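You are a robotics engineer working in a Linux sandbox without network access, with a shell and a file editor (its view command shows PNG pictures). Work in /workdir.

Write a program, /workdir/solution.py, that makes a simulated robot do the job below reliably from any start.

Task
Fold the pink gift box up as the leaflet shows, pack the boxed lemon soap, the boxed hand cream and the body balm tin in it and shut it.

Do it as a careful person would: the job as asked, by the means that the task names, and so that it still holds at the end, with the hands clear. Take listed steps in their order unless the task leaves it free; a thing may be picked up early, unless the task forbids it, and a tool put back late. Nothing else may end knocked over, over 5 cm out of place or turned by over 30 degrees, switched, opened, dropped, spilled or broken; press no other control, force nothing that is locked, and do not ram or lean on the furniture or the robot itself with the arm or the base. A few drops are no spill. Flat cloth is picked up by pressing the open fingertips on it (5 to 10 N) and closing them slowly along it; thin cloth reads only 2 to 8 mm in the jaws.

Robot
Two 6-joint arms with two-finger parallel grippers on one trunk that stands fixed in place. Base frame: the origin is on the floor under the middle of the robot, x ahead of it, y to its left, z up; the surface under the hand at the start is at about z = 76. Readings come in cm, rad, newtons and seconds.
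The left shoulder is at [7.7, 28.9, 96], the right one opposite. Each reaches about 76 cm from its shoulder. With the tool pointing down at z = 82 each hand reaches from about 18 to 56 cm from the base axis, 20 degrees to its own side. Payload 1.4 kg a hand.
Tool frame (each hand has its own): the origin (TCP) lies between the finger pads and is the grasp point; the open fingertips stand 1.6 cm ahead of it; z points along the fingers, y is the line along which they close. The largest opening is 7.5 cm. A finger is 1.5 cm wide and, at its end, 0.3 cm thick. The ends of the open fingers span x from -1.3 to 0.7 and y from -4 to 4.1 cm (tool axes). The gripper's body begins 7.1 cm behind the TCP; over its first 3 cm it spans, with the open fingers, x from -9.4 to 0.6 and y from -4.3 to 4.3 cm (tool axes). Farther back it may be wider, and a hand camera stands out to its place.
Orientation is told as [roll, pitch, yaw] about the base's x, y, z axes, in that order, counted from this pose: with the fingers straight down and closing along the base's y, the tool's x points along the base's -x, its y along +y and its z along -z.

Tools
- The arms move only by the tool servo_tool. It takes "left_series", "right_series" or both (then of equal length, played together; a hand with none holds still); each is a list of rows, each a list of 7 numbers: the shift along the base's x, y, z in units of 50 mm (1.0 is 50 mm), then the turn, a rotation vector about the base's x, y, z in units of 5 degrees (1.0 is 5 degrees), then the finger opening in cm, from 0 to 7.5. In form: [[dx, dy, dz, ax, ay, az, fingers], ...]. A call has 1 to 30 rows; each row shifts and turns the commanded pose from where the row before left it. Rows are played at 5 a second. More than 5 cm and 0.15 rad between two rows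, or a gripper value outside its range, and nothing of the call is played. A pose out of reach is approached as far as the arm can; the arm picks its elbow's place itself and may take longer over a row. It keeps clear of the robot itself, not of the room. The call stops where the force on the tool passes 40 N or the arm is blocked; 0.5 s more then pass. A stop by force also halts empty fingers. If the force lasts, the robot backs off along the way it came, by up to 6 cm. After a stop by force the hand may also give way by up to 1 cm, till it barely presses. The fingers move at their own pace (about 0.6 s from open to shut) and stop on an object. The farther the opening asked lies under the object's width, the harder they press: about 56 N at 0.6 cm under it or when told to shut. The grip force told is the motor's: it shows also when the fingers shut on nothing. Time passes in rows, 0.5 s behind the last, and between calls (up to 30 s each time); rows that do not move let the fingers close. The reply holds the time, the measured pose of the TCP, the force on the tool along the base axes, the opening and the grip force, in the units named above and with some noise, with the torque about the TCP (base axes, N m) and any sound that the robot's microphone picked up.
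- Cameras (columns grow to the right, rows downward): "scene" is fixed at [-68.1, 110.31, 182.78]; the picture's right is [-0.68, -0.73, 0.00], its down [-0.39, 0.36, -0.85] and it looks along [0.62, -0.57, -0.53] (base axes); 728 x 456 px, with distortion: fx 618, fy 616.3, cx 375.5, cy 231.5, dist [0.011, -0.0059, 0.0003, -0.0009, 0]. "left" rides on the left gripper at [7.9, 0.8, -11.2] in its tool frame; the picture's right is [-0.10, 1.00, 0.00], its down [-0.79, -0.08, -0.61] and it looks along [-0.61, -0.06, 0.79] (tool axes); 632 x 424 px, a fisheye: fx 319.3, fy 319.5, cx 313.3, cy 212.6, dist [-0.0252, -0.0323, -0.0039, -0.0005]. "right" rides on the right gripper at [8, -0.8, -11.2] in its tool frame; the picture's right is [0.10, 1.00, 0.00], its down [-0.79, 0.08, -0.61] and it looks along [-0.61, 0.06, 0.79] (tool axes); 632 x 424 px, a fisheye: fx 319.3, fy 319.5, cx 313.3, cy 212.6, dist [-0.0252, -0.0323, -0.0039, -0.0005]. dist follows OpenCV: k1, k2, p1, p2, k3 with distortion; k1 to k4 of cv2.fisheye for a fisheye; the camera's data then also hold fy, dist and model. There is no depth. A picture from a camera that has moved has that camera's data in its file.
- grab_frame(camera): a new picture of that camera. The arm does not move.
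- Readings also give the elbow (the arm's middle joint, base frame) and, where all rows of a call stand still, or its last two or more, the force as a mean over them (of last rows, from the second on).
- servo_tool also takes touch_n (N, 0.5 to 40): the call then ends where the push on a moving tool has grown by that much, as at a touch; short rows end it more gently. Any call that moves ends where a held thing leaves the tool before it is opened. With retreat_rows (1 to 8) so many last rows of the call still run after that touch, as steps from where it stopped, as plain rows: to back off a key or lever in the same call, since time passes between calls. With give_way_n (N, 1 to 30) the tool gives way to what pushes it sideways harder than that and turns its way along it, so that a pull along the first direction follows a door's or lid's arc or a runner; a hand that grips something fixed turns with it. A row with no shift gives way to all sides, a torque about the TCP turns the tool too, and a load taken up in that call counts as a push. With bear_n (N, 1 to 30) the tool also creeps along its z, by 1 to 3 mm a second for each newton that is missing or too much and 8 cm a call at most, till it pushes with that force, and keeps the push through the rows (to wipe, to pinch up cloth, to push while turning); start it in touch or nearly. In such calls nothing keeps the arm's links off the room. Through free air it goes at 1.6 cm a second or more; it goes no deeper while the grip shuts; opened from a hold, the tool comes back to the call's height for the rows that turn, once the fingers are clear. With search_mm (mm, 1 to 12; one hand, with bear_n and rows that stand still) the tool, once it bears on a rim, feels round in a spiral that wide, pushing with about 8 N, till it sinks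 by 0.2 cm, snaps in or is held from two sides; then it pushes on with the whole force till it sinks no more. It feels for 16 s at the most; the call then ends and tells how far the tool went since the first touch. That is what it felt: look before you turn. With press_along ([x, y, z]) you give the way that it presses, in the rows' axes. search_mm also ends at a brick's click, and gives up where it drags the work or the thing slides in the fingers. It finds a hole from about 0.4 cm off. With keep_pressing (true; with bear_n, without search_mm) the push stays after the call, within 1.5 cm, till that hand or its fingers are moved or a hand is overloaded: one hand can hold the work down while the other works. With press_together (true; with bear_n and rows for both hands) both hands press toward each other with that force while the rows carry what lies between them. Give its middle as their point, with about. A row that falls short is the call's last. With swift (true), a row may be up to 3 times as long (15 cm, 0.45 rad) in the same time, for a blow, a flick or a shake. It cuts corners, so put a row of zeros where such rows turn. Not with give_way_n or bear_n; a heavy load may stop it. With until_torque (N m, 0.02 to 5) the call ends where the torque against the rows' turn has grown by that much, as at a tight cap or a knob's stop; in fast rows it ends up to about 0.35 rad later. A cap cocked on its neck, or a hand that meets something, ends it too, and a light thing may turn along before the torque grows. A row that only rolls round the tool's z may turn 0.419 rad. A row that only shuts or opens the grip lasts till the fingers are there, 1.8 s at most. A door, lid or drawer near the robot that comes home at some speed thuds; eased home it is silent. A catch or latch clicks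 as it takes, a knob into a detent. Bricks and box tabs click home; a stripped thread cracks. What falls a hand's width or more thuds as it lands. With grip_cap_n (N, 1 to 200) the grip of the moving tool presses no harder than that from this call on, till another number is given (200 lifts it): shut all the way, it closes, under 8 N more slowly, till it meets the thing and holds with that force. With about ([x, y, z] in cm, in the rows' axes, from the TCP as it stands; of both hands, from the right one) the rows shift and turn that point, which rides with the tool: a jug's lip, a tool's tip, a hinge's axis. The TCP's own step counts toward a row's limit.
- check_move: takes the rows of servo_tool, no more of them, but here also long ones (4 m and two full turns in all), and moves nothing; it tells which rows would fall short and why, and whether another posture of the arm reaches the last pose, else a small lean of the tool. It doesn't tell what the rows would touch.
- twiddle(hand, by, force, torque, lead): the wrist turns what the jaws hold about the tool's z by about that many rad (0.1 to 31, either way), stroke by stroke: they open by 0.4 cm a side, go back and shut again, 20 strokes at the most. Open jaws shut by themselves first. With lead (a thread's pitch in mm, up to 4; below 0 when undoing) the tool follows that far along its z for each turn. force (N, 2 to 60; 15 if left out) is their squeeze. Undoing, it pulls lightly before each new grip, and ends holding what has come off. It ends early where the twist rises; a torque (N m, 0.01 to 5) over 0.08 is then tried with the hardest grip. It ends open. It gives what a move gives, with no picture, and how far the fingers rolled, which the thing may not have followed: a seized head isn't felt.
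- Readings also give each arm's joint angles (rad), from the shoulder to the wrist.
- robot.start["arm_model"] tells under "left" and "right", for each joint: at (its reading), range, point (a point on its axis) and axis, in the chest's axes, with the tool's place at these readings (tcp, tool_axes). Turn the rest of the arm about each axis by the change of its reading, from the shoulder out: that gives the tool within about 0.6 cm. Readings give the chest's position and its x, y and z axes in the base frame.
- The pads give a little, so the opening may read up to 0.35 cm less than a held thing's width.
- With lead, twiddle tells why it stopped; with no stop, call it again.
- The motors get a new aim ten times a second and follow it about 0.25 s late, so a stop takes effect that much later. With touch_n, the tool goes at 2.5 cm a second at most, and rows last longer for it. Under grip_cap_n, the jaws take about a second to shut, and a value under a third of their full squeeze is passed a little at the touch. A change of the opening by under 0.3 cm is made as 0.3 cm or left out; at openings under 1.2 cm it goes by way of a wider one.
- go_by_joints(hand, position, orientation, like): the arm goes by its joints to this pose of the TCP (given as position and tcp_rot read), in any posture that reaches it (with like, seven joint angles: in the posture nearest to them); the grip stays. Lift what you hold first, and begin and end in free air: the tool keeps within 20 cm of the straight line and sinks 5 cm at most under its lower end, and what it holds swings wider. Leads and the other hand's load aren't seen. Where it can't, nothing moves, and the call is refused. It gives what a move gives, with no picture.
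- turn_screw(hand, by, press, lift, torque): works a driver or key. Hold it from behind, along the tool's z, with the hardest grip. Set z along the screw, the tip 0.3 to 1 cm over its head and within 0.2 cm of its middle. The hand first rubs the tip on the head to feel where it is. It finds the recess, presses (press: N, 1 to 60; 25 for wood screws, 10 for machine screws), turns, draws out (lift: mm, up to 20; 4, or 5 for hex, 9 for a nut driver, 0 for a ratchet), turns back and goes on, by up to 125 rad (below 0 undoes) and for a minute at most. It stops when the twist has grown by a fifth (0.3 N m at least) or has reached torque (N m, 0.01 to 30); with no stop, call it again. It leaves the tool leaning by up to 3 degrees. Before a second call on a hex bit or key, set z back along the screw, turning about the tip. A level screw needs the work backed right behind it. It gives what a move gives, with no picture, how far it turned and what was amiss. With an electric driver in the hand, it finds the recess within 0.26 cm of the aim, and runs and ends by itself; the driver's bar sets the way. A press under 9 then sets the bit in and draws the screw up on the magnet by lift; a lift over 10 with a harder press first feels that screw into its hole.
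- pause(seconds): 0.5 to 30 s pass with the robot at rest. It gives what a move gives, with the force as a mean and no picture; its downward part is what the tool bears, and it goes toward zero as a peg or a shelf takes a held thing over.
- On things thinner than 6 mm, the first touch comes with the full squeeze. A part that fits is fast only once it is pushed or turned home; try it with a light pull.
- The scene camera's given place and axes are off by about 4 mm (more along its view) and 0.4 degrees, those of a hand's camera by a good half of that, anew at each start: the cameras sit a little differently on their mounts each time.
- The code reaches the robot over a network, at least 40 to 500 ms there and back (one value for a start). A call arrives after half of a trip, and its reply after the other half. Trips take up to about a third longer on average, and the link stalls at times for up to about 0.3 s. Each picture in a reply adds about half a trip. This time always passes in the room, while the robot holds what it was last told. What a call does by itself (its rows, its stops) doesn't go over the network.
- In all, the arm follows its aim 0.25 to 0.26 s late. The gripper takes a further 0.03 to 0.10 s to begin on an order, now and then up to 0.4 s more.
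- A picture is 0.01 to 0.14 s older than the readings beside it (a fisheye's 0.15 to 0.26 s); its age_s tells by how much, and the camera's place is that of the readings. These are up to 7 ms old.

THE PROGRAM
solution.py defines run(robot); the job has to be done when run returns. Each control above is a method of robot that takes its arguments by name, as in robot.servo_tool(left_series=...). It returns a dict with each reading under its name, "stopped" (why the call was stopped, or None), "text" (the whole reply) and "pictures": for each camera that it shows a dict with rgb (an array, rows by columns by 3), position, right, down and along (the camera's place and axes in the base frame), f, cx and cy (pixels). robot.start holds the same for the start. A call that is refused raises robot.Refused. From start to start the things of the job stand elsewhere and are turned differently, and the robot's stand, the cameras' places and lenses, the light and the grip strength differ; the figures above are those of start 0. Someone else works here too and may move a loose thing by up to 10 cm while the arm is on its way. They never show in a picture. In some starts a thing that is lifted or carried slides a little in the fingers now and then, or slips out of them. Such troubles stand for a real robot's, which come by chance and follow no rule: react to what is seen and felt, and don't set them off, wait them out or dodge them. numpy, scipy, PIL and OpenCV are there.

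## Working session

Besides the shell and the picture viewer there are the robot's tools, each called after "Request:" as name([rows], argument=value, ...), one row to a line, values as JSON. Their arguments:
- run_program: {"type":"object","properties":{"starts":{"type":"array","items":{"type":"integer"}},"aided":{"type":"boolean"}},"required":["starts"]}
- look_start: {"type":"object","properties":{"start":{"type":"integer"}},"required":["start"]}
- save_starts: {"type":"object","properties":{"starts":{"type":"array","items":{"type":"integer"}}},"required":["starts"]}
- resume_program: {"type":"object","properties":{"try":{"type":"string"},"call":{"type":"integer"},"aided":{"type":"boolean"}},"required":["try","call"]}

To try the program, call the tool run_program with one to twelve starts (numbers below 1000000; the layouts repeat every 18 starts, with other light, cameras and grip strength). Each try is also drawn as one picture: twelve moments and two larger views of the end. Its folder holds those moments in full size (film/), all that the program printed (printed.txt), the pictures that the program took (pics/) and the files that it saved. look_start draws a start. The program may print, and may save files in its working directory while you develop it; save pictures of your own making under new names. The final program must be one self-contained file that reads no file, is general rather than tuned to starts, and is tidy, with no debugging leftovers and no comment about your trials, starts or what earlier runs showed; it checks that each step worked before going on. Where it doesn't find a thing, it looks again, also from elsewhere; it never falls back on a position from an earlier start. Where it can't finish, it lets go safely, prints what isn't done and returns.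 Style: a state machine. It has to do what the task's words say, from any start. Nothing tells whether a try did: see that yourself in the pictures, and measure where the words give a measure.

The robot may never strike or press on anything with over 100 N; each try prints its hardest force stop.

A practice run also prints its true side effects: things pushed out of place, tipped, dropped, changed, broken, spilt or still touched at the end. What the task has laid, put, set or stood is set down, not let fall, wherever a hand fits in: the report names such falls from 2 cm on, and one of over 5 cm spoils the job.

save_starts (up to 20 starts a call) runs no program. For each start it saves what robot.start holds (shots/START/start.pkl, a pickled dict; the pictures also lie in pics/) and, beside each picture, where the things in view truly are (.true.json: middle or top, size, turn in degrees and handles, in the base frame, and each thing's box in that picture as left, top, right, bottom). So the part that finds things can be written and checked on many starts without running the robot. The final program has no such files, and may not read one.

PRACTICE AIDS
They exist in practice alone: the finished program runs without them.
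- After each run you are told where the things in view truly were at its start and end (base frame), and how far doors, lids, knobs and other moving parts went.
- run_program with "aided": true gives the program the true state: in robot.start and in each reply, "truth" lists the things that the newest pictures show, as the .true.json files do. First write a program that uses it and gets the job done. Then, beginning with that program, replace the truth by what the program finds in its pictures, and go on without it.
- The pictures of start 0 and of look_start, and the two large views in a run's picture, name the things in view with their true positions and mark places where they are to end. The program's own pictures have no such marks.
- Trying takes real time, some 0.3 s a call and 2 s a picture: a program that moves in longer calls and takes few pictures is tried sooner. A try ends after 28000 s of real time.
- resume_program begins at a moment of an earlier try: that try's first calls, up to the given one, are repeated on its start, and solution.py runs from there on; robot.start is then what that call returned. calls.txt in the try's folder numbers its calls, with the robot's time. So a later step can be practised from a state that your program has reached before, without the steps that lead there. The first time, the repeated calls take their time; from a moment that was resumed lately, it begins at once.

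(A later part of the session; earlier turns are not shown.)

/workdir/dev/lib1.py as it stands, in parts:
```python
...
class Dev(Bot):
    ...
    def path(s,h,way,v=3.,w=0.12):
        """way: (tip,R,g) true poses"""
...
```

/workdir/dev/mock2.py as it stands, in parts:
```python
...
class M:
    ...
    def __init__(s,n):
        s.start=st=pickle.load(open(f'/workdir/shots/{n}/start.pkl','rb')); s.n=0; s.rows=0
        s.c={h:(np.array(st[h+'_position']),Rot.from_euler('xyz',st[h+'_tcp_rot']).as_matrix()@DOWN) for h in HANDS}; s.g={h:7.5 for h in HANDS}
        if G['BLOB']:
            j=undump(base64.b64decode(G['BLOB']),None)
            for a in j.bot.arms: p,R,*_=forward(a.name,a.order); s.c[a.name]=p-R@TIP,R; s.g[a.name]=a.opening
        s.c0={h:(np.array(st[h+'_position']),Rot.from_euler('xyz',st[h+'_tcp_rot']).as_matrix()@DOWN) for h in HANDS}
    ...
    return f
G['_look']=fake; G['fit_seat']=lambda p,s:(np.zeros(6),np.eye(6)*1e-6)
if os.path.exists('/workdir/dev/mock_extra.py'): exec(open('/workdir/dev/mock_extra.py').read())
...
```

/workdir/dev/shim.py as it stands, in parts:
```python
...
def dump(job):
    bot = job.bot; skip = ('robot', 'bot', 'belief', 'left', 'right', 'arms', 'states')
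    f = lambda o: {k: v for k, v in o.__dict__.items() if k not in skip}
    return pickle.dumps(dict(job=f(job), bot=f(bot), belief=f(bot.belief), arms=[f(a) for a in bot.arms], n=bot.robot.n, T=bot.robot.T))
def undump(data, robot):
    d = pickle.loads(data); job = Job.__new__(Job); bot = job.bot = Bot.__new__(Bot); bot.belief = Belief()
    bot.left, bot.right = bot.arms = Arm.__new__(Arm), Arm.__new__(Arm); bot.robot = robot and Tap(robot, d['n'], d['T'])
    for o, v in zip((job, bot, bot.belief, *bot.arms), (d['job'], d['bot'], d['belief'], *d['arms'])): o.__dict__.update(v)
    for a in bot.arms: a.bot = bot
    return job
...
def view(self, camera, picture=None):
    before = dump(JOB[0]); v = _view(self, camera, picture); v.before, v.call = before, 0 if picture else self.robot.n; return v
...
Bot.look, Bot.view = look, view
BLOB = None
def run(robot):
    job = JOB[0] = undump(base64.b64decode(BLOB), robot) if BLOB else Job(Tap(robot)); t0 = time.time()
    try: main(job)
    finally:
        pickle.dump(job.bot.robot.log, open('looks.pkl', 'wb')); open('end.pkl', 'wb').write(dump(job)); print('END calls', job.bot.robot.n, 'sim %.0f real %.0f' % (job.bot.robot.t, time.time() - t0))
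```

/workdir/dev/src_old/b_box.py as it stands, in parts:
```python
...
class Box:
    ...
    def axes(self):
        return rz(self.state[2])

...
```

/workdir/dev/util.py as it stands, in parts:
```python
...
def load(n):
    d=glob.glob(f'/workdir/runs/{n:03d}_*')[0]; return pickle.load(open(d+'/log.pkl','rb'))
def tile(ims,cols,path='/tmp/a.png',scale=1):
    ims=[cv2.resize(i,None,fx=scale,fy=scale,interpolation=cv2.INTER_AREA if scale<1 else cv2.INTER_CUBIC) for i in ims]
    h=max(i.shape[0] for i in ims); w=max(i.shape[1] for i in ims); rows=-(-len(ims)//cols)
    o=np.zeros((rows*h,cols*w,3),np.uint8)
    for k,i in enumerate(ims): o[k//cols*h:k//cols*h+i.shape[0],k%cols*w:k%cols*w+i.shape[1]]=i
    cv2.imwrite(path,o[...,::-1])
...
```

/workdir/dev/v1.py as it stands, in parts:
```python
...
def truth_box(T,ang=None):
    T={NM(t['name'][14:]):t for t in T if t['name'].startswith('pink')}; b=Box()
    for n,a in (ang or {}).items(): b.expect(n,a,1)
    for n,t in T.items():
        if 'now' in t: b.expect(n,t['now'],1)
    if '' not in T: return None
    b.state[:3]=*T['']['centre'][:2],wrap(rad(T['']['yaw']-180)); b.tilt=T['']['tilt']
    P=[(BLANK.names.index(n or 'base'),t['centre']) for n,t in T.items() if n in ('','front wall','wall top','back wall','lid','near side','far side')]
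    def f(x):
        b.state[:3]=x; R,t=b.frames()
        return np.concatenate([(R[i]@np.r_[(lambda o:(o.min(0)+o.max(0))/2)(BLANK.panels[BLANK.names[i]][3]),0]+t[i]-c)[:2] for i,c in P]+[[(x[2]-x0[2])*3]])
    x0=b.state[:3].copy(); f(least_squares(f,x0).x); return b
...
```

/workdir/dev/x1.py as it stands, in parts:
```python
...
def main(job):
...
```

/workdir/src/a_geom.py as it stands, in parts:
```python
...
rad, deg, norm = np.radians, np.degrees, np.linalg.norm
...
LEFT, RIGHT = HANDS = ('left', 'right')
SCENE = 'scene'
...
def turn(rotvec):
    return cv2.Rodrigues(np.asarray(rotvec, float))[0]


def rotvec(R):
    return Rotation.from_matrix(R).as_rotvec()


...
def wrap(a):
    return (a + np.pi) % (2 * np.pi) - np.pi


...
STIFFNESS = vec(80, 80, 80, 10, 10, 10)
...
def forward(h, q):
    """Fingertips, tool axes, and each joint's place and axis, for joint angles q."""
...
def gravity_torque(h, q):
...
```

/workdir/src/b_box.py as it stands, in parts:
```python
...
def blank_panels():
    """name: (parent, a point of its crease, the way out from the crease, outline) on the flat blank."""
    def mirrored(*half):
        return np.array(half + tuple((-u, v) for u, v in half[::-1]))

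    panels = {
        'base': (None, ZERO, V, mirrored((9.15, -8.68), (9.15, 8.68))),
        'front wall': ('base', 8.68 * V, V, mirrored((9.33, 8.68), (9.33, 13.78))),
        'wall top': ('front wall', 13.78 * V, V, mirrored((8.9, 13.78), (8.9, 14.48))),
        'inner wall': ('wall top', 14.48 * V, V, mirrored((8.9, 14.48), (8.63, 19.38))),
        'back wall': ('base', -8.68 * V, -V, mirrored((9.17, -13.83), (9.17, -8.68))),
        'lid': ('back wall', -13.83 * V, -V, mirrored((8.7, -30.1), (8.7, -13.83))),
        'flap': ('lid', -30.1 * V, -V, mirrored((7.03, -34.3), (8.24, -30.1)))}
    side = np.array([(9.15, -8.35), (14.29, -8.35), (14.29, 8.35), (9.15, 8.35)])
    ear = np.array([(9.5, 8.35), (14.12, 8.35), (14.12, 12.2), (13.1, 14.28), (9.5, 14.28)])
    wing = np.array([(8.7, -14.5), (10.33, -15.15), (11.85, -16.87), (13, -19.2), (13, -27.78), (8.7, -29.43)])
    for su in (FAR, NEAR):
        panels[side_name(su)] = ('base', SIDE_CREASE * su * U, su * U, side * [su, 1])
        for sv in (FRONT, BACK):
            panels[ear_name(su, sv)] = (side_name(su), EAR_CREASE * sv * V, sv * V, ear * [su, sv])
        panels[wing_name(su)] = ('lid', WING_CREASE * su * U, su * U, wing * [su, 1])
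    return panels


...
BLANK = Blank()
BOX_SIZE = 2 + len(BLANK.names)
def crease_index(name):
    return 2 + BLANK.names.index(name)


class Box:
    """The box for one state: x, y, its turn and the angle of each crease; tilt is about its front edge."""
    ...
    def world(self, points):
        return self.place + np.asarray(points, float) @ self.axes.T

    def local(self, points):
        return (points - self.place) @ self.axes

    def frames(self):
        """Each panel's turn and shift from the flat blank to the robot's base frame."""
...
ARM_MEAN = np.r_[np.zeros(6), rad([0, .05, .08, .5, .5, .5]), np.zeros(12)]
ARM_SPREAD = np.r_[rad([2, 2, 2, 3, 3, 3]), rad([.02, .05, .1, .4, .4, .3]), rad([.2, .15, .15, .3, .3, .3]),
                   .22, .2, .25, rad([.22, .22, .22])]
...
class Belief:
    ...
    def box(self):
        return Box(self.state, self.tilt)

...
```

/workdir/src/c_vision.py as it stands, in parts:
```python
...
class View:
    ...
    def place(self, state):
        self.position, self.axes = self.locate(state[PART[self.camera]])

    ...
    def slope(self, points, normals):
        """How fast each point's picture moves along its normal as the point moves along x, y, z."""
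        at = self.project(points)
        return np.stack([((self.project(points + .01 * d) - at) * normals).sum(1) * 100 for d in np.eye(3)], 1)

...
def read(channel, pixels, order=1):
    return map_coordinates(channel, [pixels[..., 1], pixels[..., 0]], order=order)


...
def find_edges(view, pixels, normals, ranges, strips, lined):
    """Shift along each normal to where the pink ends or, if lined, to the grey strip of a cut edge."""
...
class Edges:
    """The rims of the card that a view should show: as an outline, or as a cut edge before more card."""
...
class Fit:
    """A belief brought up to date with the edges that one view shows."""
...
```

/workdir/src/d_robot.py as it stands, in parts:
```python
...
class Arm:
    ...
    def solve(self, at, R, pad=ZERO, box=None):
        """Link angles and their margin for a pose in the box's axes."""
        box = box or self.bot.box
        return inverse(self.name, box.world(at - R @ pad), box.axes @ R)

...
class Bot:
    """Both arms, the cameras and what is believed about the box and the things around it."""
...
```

```bash
cd /workdir/dev; python3 - <<'E'
p='shim.py'; s=open(p).read()
s=s.replace("    try: main(job)\n    finally:\n","    so = sys.stdout\n    if not MOCK: sys.stdout = open('log.txt', 'w', buffering=1)\n    try: main(job)\n    except Exception:\n        if MOCK: raise\n        import traceback; traceback.print_exc(file=sys.stdout); print(traceback.format_exc()[-300:], file=so)\n    finally:\n")
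s=s.replace("BLOB = None\n","BLOB = None\nMOCK = False\n").replace("time.time() - t0))","time.time() - t0)); sys.stdout = so")
open(p,'w').write(s)
p='mock2.py'; s=open(p).read(); s=s.replace("G['_look']=fake;","G['MOCK']=True; G['_look']=fake;"); open(p,'w').write(s)
E
cat > off.py <<'E'
"""offline replay of logged looks"""
import glob,os,json
exec(''.join(open(f).read() for f in sorted(glob.glob('/workdir/src/*.py'))+['/workdir/dev/shim.py']))
Bot.look,Bot.view=_look,_view
if 'Job' not in globals():
    class Job: pass
def tile(ims,cols,path='/tmp/a.png',scale=1):
    ims=[cv2.resize(i,None,fx=scale,fy=scale,interpolation=cv2.INTER_AREA if scale<1 else cv2.INTER_CUBIC) for i in ims]
    h=max(i.shape[0] for i in ims); w=max(i.shape[1] for i in ims); rows=-(-len(ims)//cols); o=np.zeros((rows*h,cols*w,3),np.uint8)
    for k,i in enumerate(ims): o[k//cols*h:k//cols*h+i.shape[0],k%cols*w:k%cols*w+i.shape[1]]=i
    cv2.imwrite(path,o[...,::-1])
def folder(n,s=None): return sorted(glob.glob(f'/workdir/runs/{n:03d}_start{"*" if s is None else s}'))[0]
def looks(n,s=None):
    d=folder(n,s); L=pickle.load(open(d+'/looks.pkl','rb')); files=sorted(glob.glob(d+'/pics/*.png'),key=lambda f:int(os.path.basename(f).split('_')[0])); J={}
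    for f in files:
        j=json.load(open(f[:-4]+'.json')); J[f]=j
    for e in L:
        c=[f for f in files if f.endswith(e['camera']+'.png') and np.allclose(J[f]['position'],e['pic']['position'],atol=.011) and abs(J[f].get('age_s',0)-e['pic'].get('age_s',0))<1e-3]
        e['file']=c[0] if c else None
    return [e for e in L if e['file']]
def revive(e):
    job=undump(e['state'],None); pic=dict(e['pic'],rgb=cv2.imread(e['file'])[...,::-1].copy()); b=copy.deepcopy(job.bot.belief)
    v=job.bot.view(e['camera'],pic); job.bot.belief=b; v.place(b.state); e['T']=pickle.loads(e['state'])['T']; return job,v
def truth_box(T,default=None,fresh=None):
    st=np.zeros(BOX_SIZE) if default is None else default.state.copy()
    for n,t in T.items():
        if 'now' in t and n in BLANK.names: st[crease_index(n)]=rad(t['now'])
    st[:3]=*T['']['centre'][:2],wrap(rad(T['']['yaw']-180)); x0=st[:3].copy()
    P=[(BLANK.names.index(n or 'base'),t['centre']) for n,t in T.items() if n in ('','front wall','wall top','back wall','lid','near side','far side') and (fresh is None or n in fresh or n=='')]
    def f(x):
        st[:3]=x; R,t=Box(st,T['']['tilt']).frames()
        return np.concatenate([(R[i]@np.r_[(lambda o:(o.min(0)+o.max(0))/2)(BLANK.panels[BLANK.names[i]][3]),0]+t[i]-c)[:2] for i,c in P]+[[(x[2]-x0[2])*3]])
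    f(least_squares(f,x0).x); return Box(st,T['']['tilt'])
def draw(v,belief,text=''):
    v.place(belief.state); im=v.picture['rgb'].copy(); im[v.clear==0]//=2; E=Edges(v,belief.box)
    if len(E.point):
        sh,f=find_edges(v,E.pixel,E.normal,np.full(len(E.point),3.),E.strip,E.lined)
        for p,f,g,l in zip(E.pixel,f,f&(abs(sh)<1.5),E.lined): cv2.circle(im,(int(p[0]*8),int(p[1]*8)),12,(0,255,255*int(l)) if g else (255,255,0) if f else (255,0,0),-1,cv2.LINE_AA,3)
    cv2.putText(im,text,(5,20),0,.6,(255,255,0),2); return im
E
cat > /tmp/t.py <<'E'
exec(open('/workdir/dev/off.py').read())
ims=[]
for s,calls in ((9,(3,5,7,16,20,22)),(0,(3,)),(10,(3,)),(2,(3,))):
    for e in looks(56,s):
        if e['call'] in calls:
            job,v=revive(e); f=Fit(v,job.bot.belief); ims.append(draw(v,f.belief,f"{s} {e['call']}")[:424,:632])
tile(ims,3,scale=.9)
E
python3 /tmp/t.py
```

```text
(no output)
```

View /tmp/a.png

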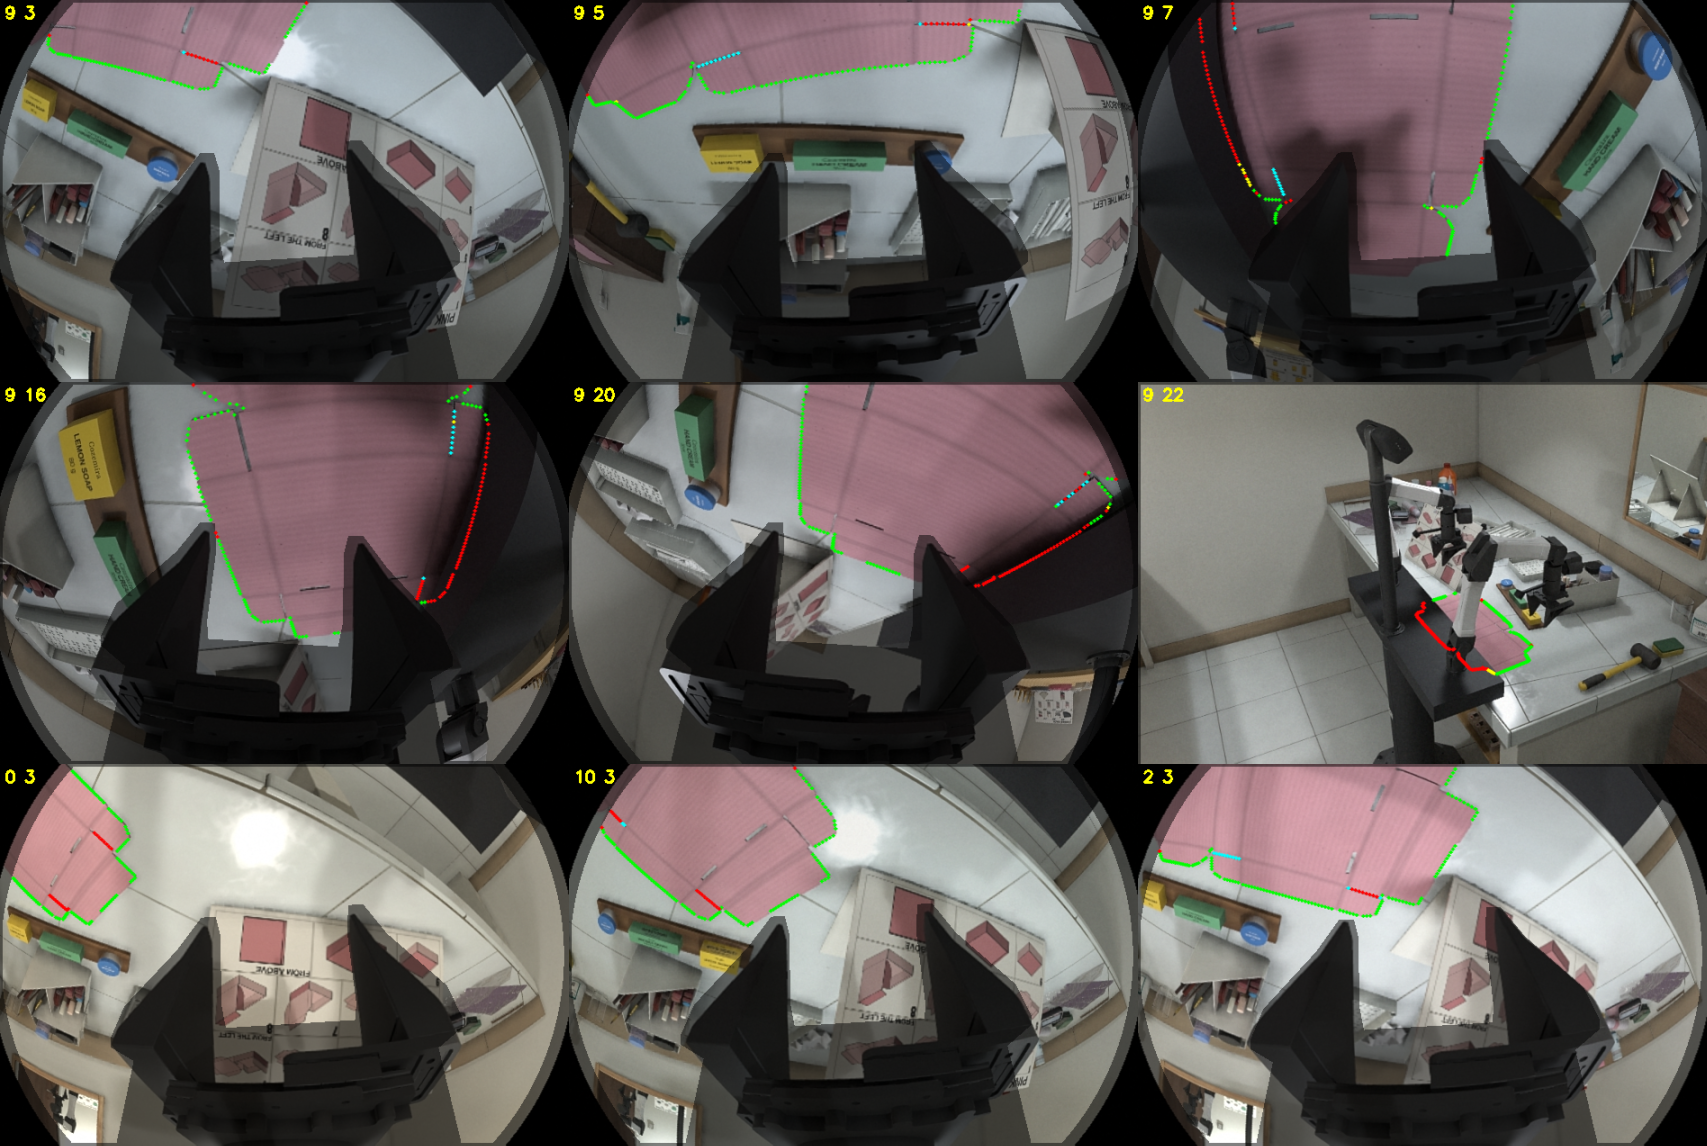

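```bash
cd /workdir/dev; cat > cal1.py <<'E'
exec(open('/workdir/dev/off.py').read())
D=[]
for s in (0,1,2,9,10,16):
    for e in looks(56,s):
        if e['camera']==SCENE or '' not in e['T']: continue
        job,v=revive(e); bot=job.bot; h=e['camera']; arm=bot.left if h==LEFT else bot.right
        if e['call']==0: continue
        f=Fit(v,bot.belief); b=f.belief; v.place(b.state); E=Edges(v,b.box); sl=v.slope(E.point,E.normal); J=np.c_[-sl,np.cross(sl,E.point-v.position)]
        # free camera refinement
        for it in range(3):
            E=Edges(v,b.box); sl=v.slope(E.point,E.normal); J=np.c_[-sl,np.cross(sl,E.point-v.position)]; sh,ok=find_edges(v,E.pixel,E.normal,np.full(len(sl),3.),E.strip,E.lined); w=ok*~E.lined/(1+sh**2)
            I=(J.T*w)@J; d=np.linalg.solve(I+np.diag([1,1,1,300,300,300]),(J.T*w)@sh); v.position=v.position+d[:3]; v.axes=turn(d[3:])@v.axes
        tb=truth_box(e['T'],None,e['fresh']); p=tb.world(b.box.local(v.position)); R=tb.axes@b.box.axes.T@v.axes
        q,give=v.locate.args; D.append((s,h,e['call'],q,give,arm.seat,p,R,I,np.sqrt((w*(sh-J@d)**2).sum()/w.sum())))
pickle.dump(D,open('/tmp/cal.pkl','wb')); print(len(D),np.mean([d[-1] for d in D]))
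E
python3 cal1.py; cat > cal2.py <<'E'
exec(open('/workdir/dev/off.py').read())
D=pickle.load(open('/tmp/cal.pkl','rb'))
def fit(kg,sd_flex=1,sd_base=0,show=False,back=0):
    tot=[];X=[]
    for key in sorted({d[:2] for d in D}):
        S=[d for d in D if d[:2]==key]; h=key[1]
        sd=np.r_[ARM_SPREAD[:6],ARM_SPREAD[6:12]*sd_flex,ARM_SPREAD[18:],np.full(3,sd_base+1e-4),np.full(6,rad(back)+1e-6)]; mean=np.r_[ARM_MEAN[:12],np.zeros(15)]
        W=[np.linalg.inv(np.linalg.cholesky(np.linalg.inv(d[8]+np.eye(6)*1e-3)*1.5+np.diag(np.r_[[.07]*3,rad([.12]*3)]**2))) for d in S]; G=[gravity_torque(h,d[3]) for d in S]
        def raw(x):
            o=[]
            for (_,_,_,q,give,seat,p,R,I,_),g in zip(S,G):
                tip,Rt,*_=forward(h,q+x[:6]+x[6:12]*(g-kg*STIFFNESS*give)+x[21:27]*np.sign(give)); o.append(np.r_[tip+x[18:21]+Rt@(seat[0]+x[12:15])-p,rotvec(Rt@turn(x[15:18])@seat[1]@R.T)])
            return o
        r=least_squares(lambda x:np.r_[(x-mean)/sd,np.concatenate([w@e for w,e in zip(W,raw(x))])],mean,x_scale=sd); tot.append(2*r.cost); x=r.x; X.append(x)
        if show: print(key,'%.0f/%d'%(2*r.cost,6*len(S)),deg(x[:12]).round(2),x[12:15],deg(x[15:18]),x[18:21],deg(x[21:]))
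    return np.sum(tot).round(),6*len(D)
for a in [(1,),(0,),(-1,),(0,4),(0,1,.5),(0,1,0,False,.3)]: print(a,fit(*a))
fit(0,3,0,True)
E
python3 cal2.py
```

```text
Traceback (most recent call last):
  File "/workdir/dev/cal1.py", line 5, in <module>
    if e['camera']==SCENE or '' not in e['T']: continue
                                       ~^^^^^
KeyError: 'T'
Traceback (most recent call last):
  File "/workdir/dev/cal2.py", line 2, in <module>
    D=pickle.load(open('/tmp/cal.pkl','rb'))
                  ~~~~^^^^^^^^^^^^^^^^^^^^^
FileNotFoundError: [Errno 2] No such file or directory: '/tmp/cal.pkl'
```

```bash
cd /workdir; ls; ls src dev; wc -l src/*.py
```

```text
__pycache__
dev
pics
runs
shots
solution.py
src
start0
tab.py
dev:
blob.py
blob_.py
build.sh
cal1.py
cal2.py
e1.py
e10.py
e11.py
e12.py
e13.py
e14.py
e15.py
e16.py
e17.py
e18.py
e19.py
e2.py
e20.py
e21.py
e22.py
e23.py
e24.py
e25.py
e26.py
e27.py
e28.py
e29.py
e3.py
e30.py
e31.py
e32.py
e33.py
e34.py
e4.py
e5.py
e6.py
e7.py
e8.py
e9.py
fing.py
fit0.py
fit1.py
fit2.py
fit3.py
g1.py
geo.py
kin.py
kq.py
leaf.py
lib0.py
lib1.py
lib2.py
lib3.py
lib4.py
lib5.py
lib6.py
mk.sh
mock.py
mock2.py
off.py
plan.py
pr.sh
shim.py
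src_old
t1.py
t10.py
t2.py
t3.py
t4.py
t5.py
t6.py
t7.py
t8.py
t9.py
top.py
util.py
v1.py
v2.py
x1.py

src:
a_geom.py
b_box.py
c_vision.py
d_robot.py
  175 src/a_geom.py
  192 src/b_box.py
  250 src/c_vision.py
  272 src/d_robot.py
  889 total
```

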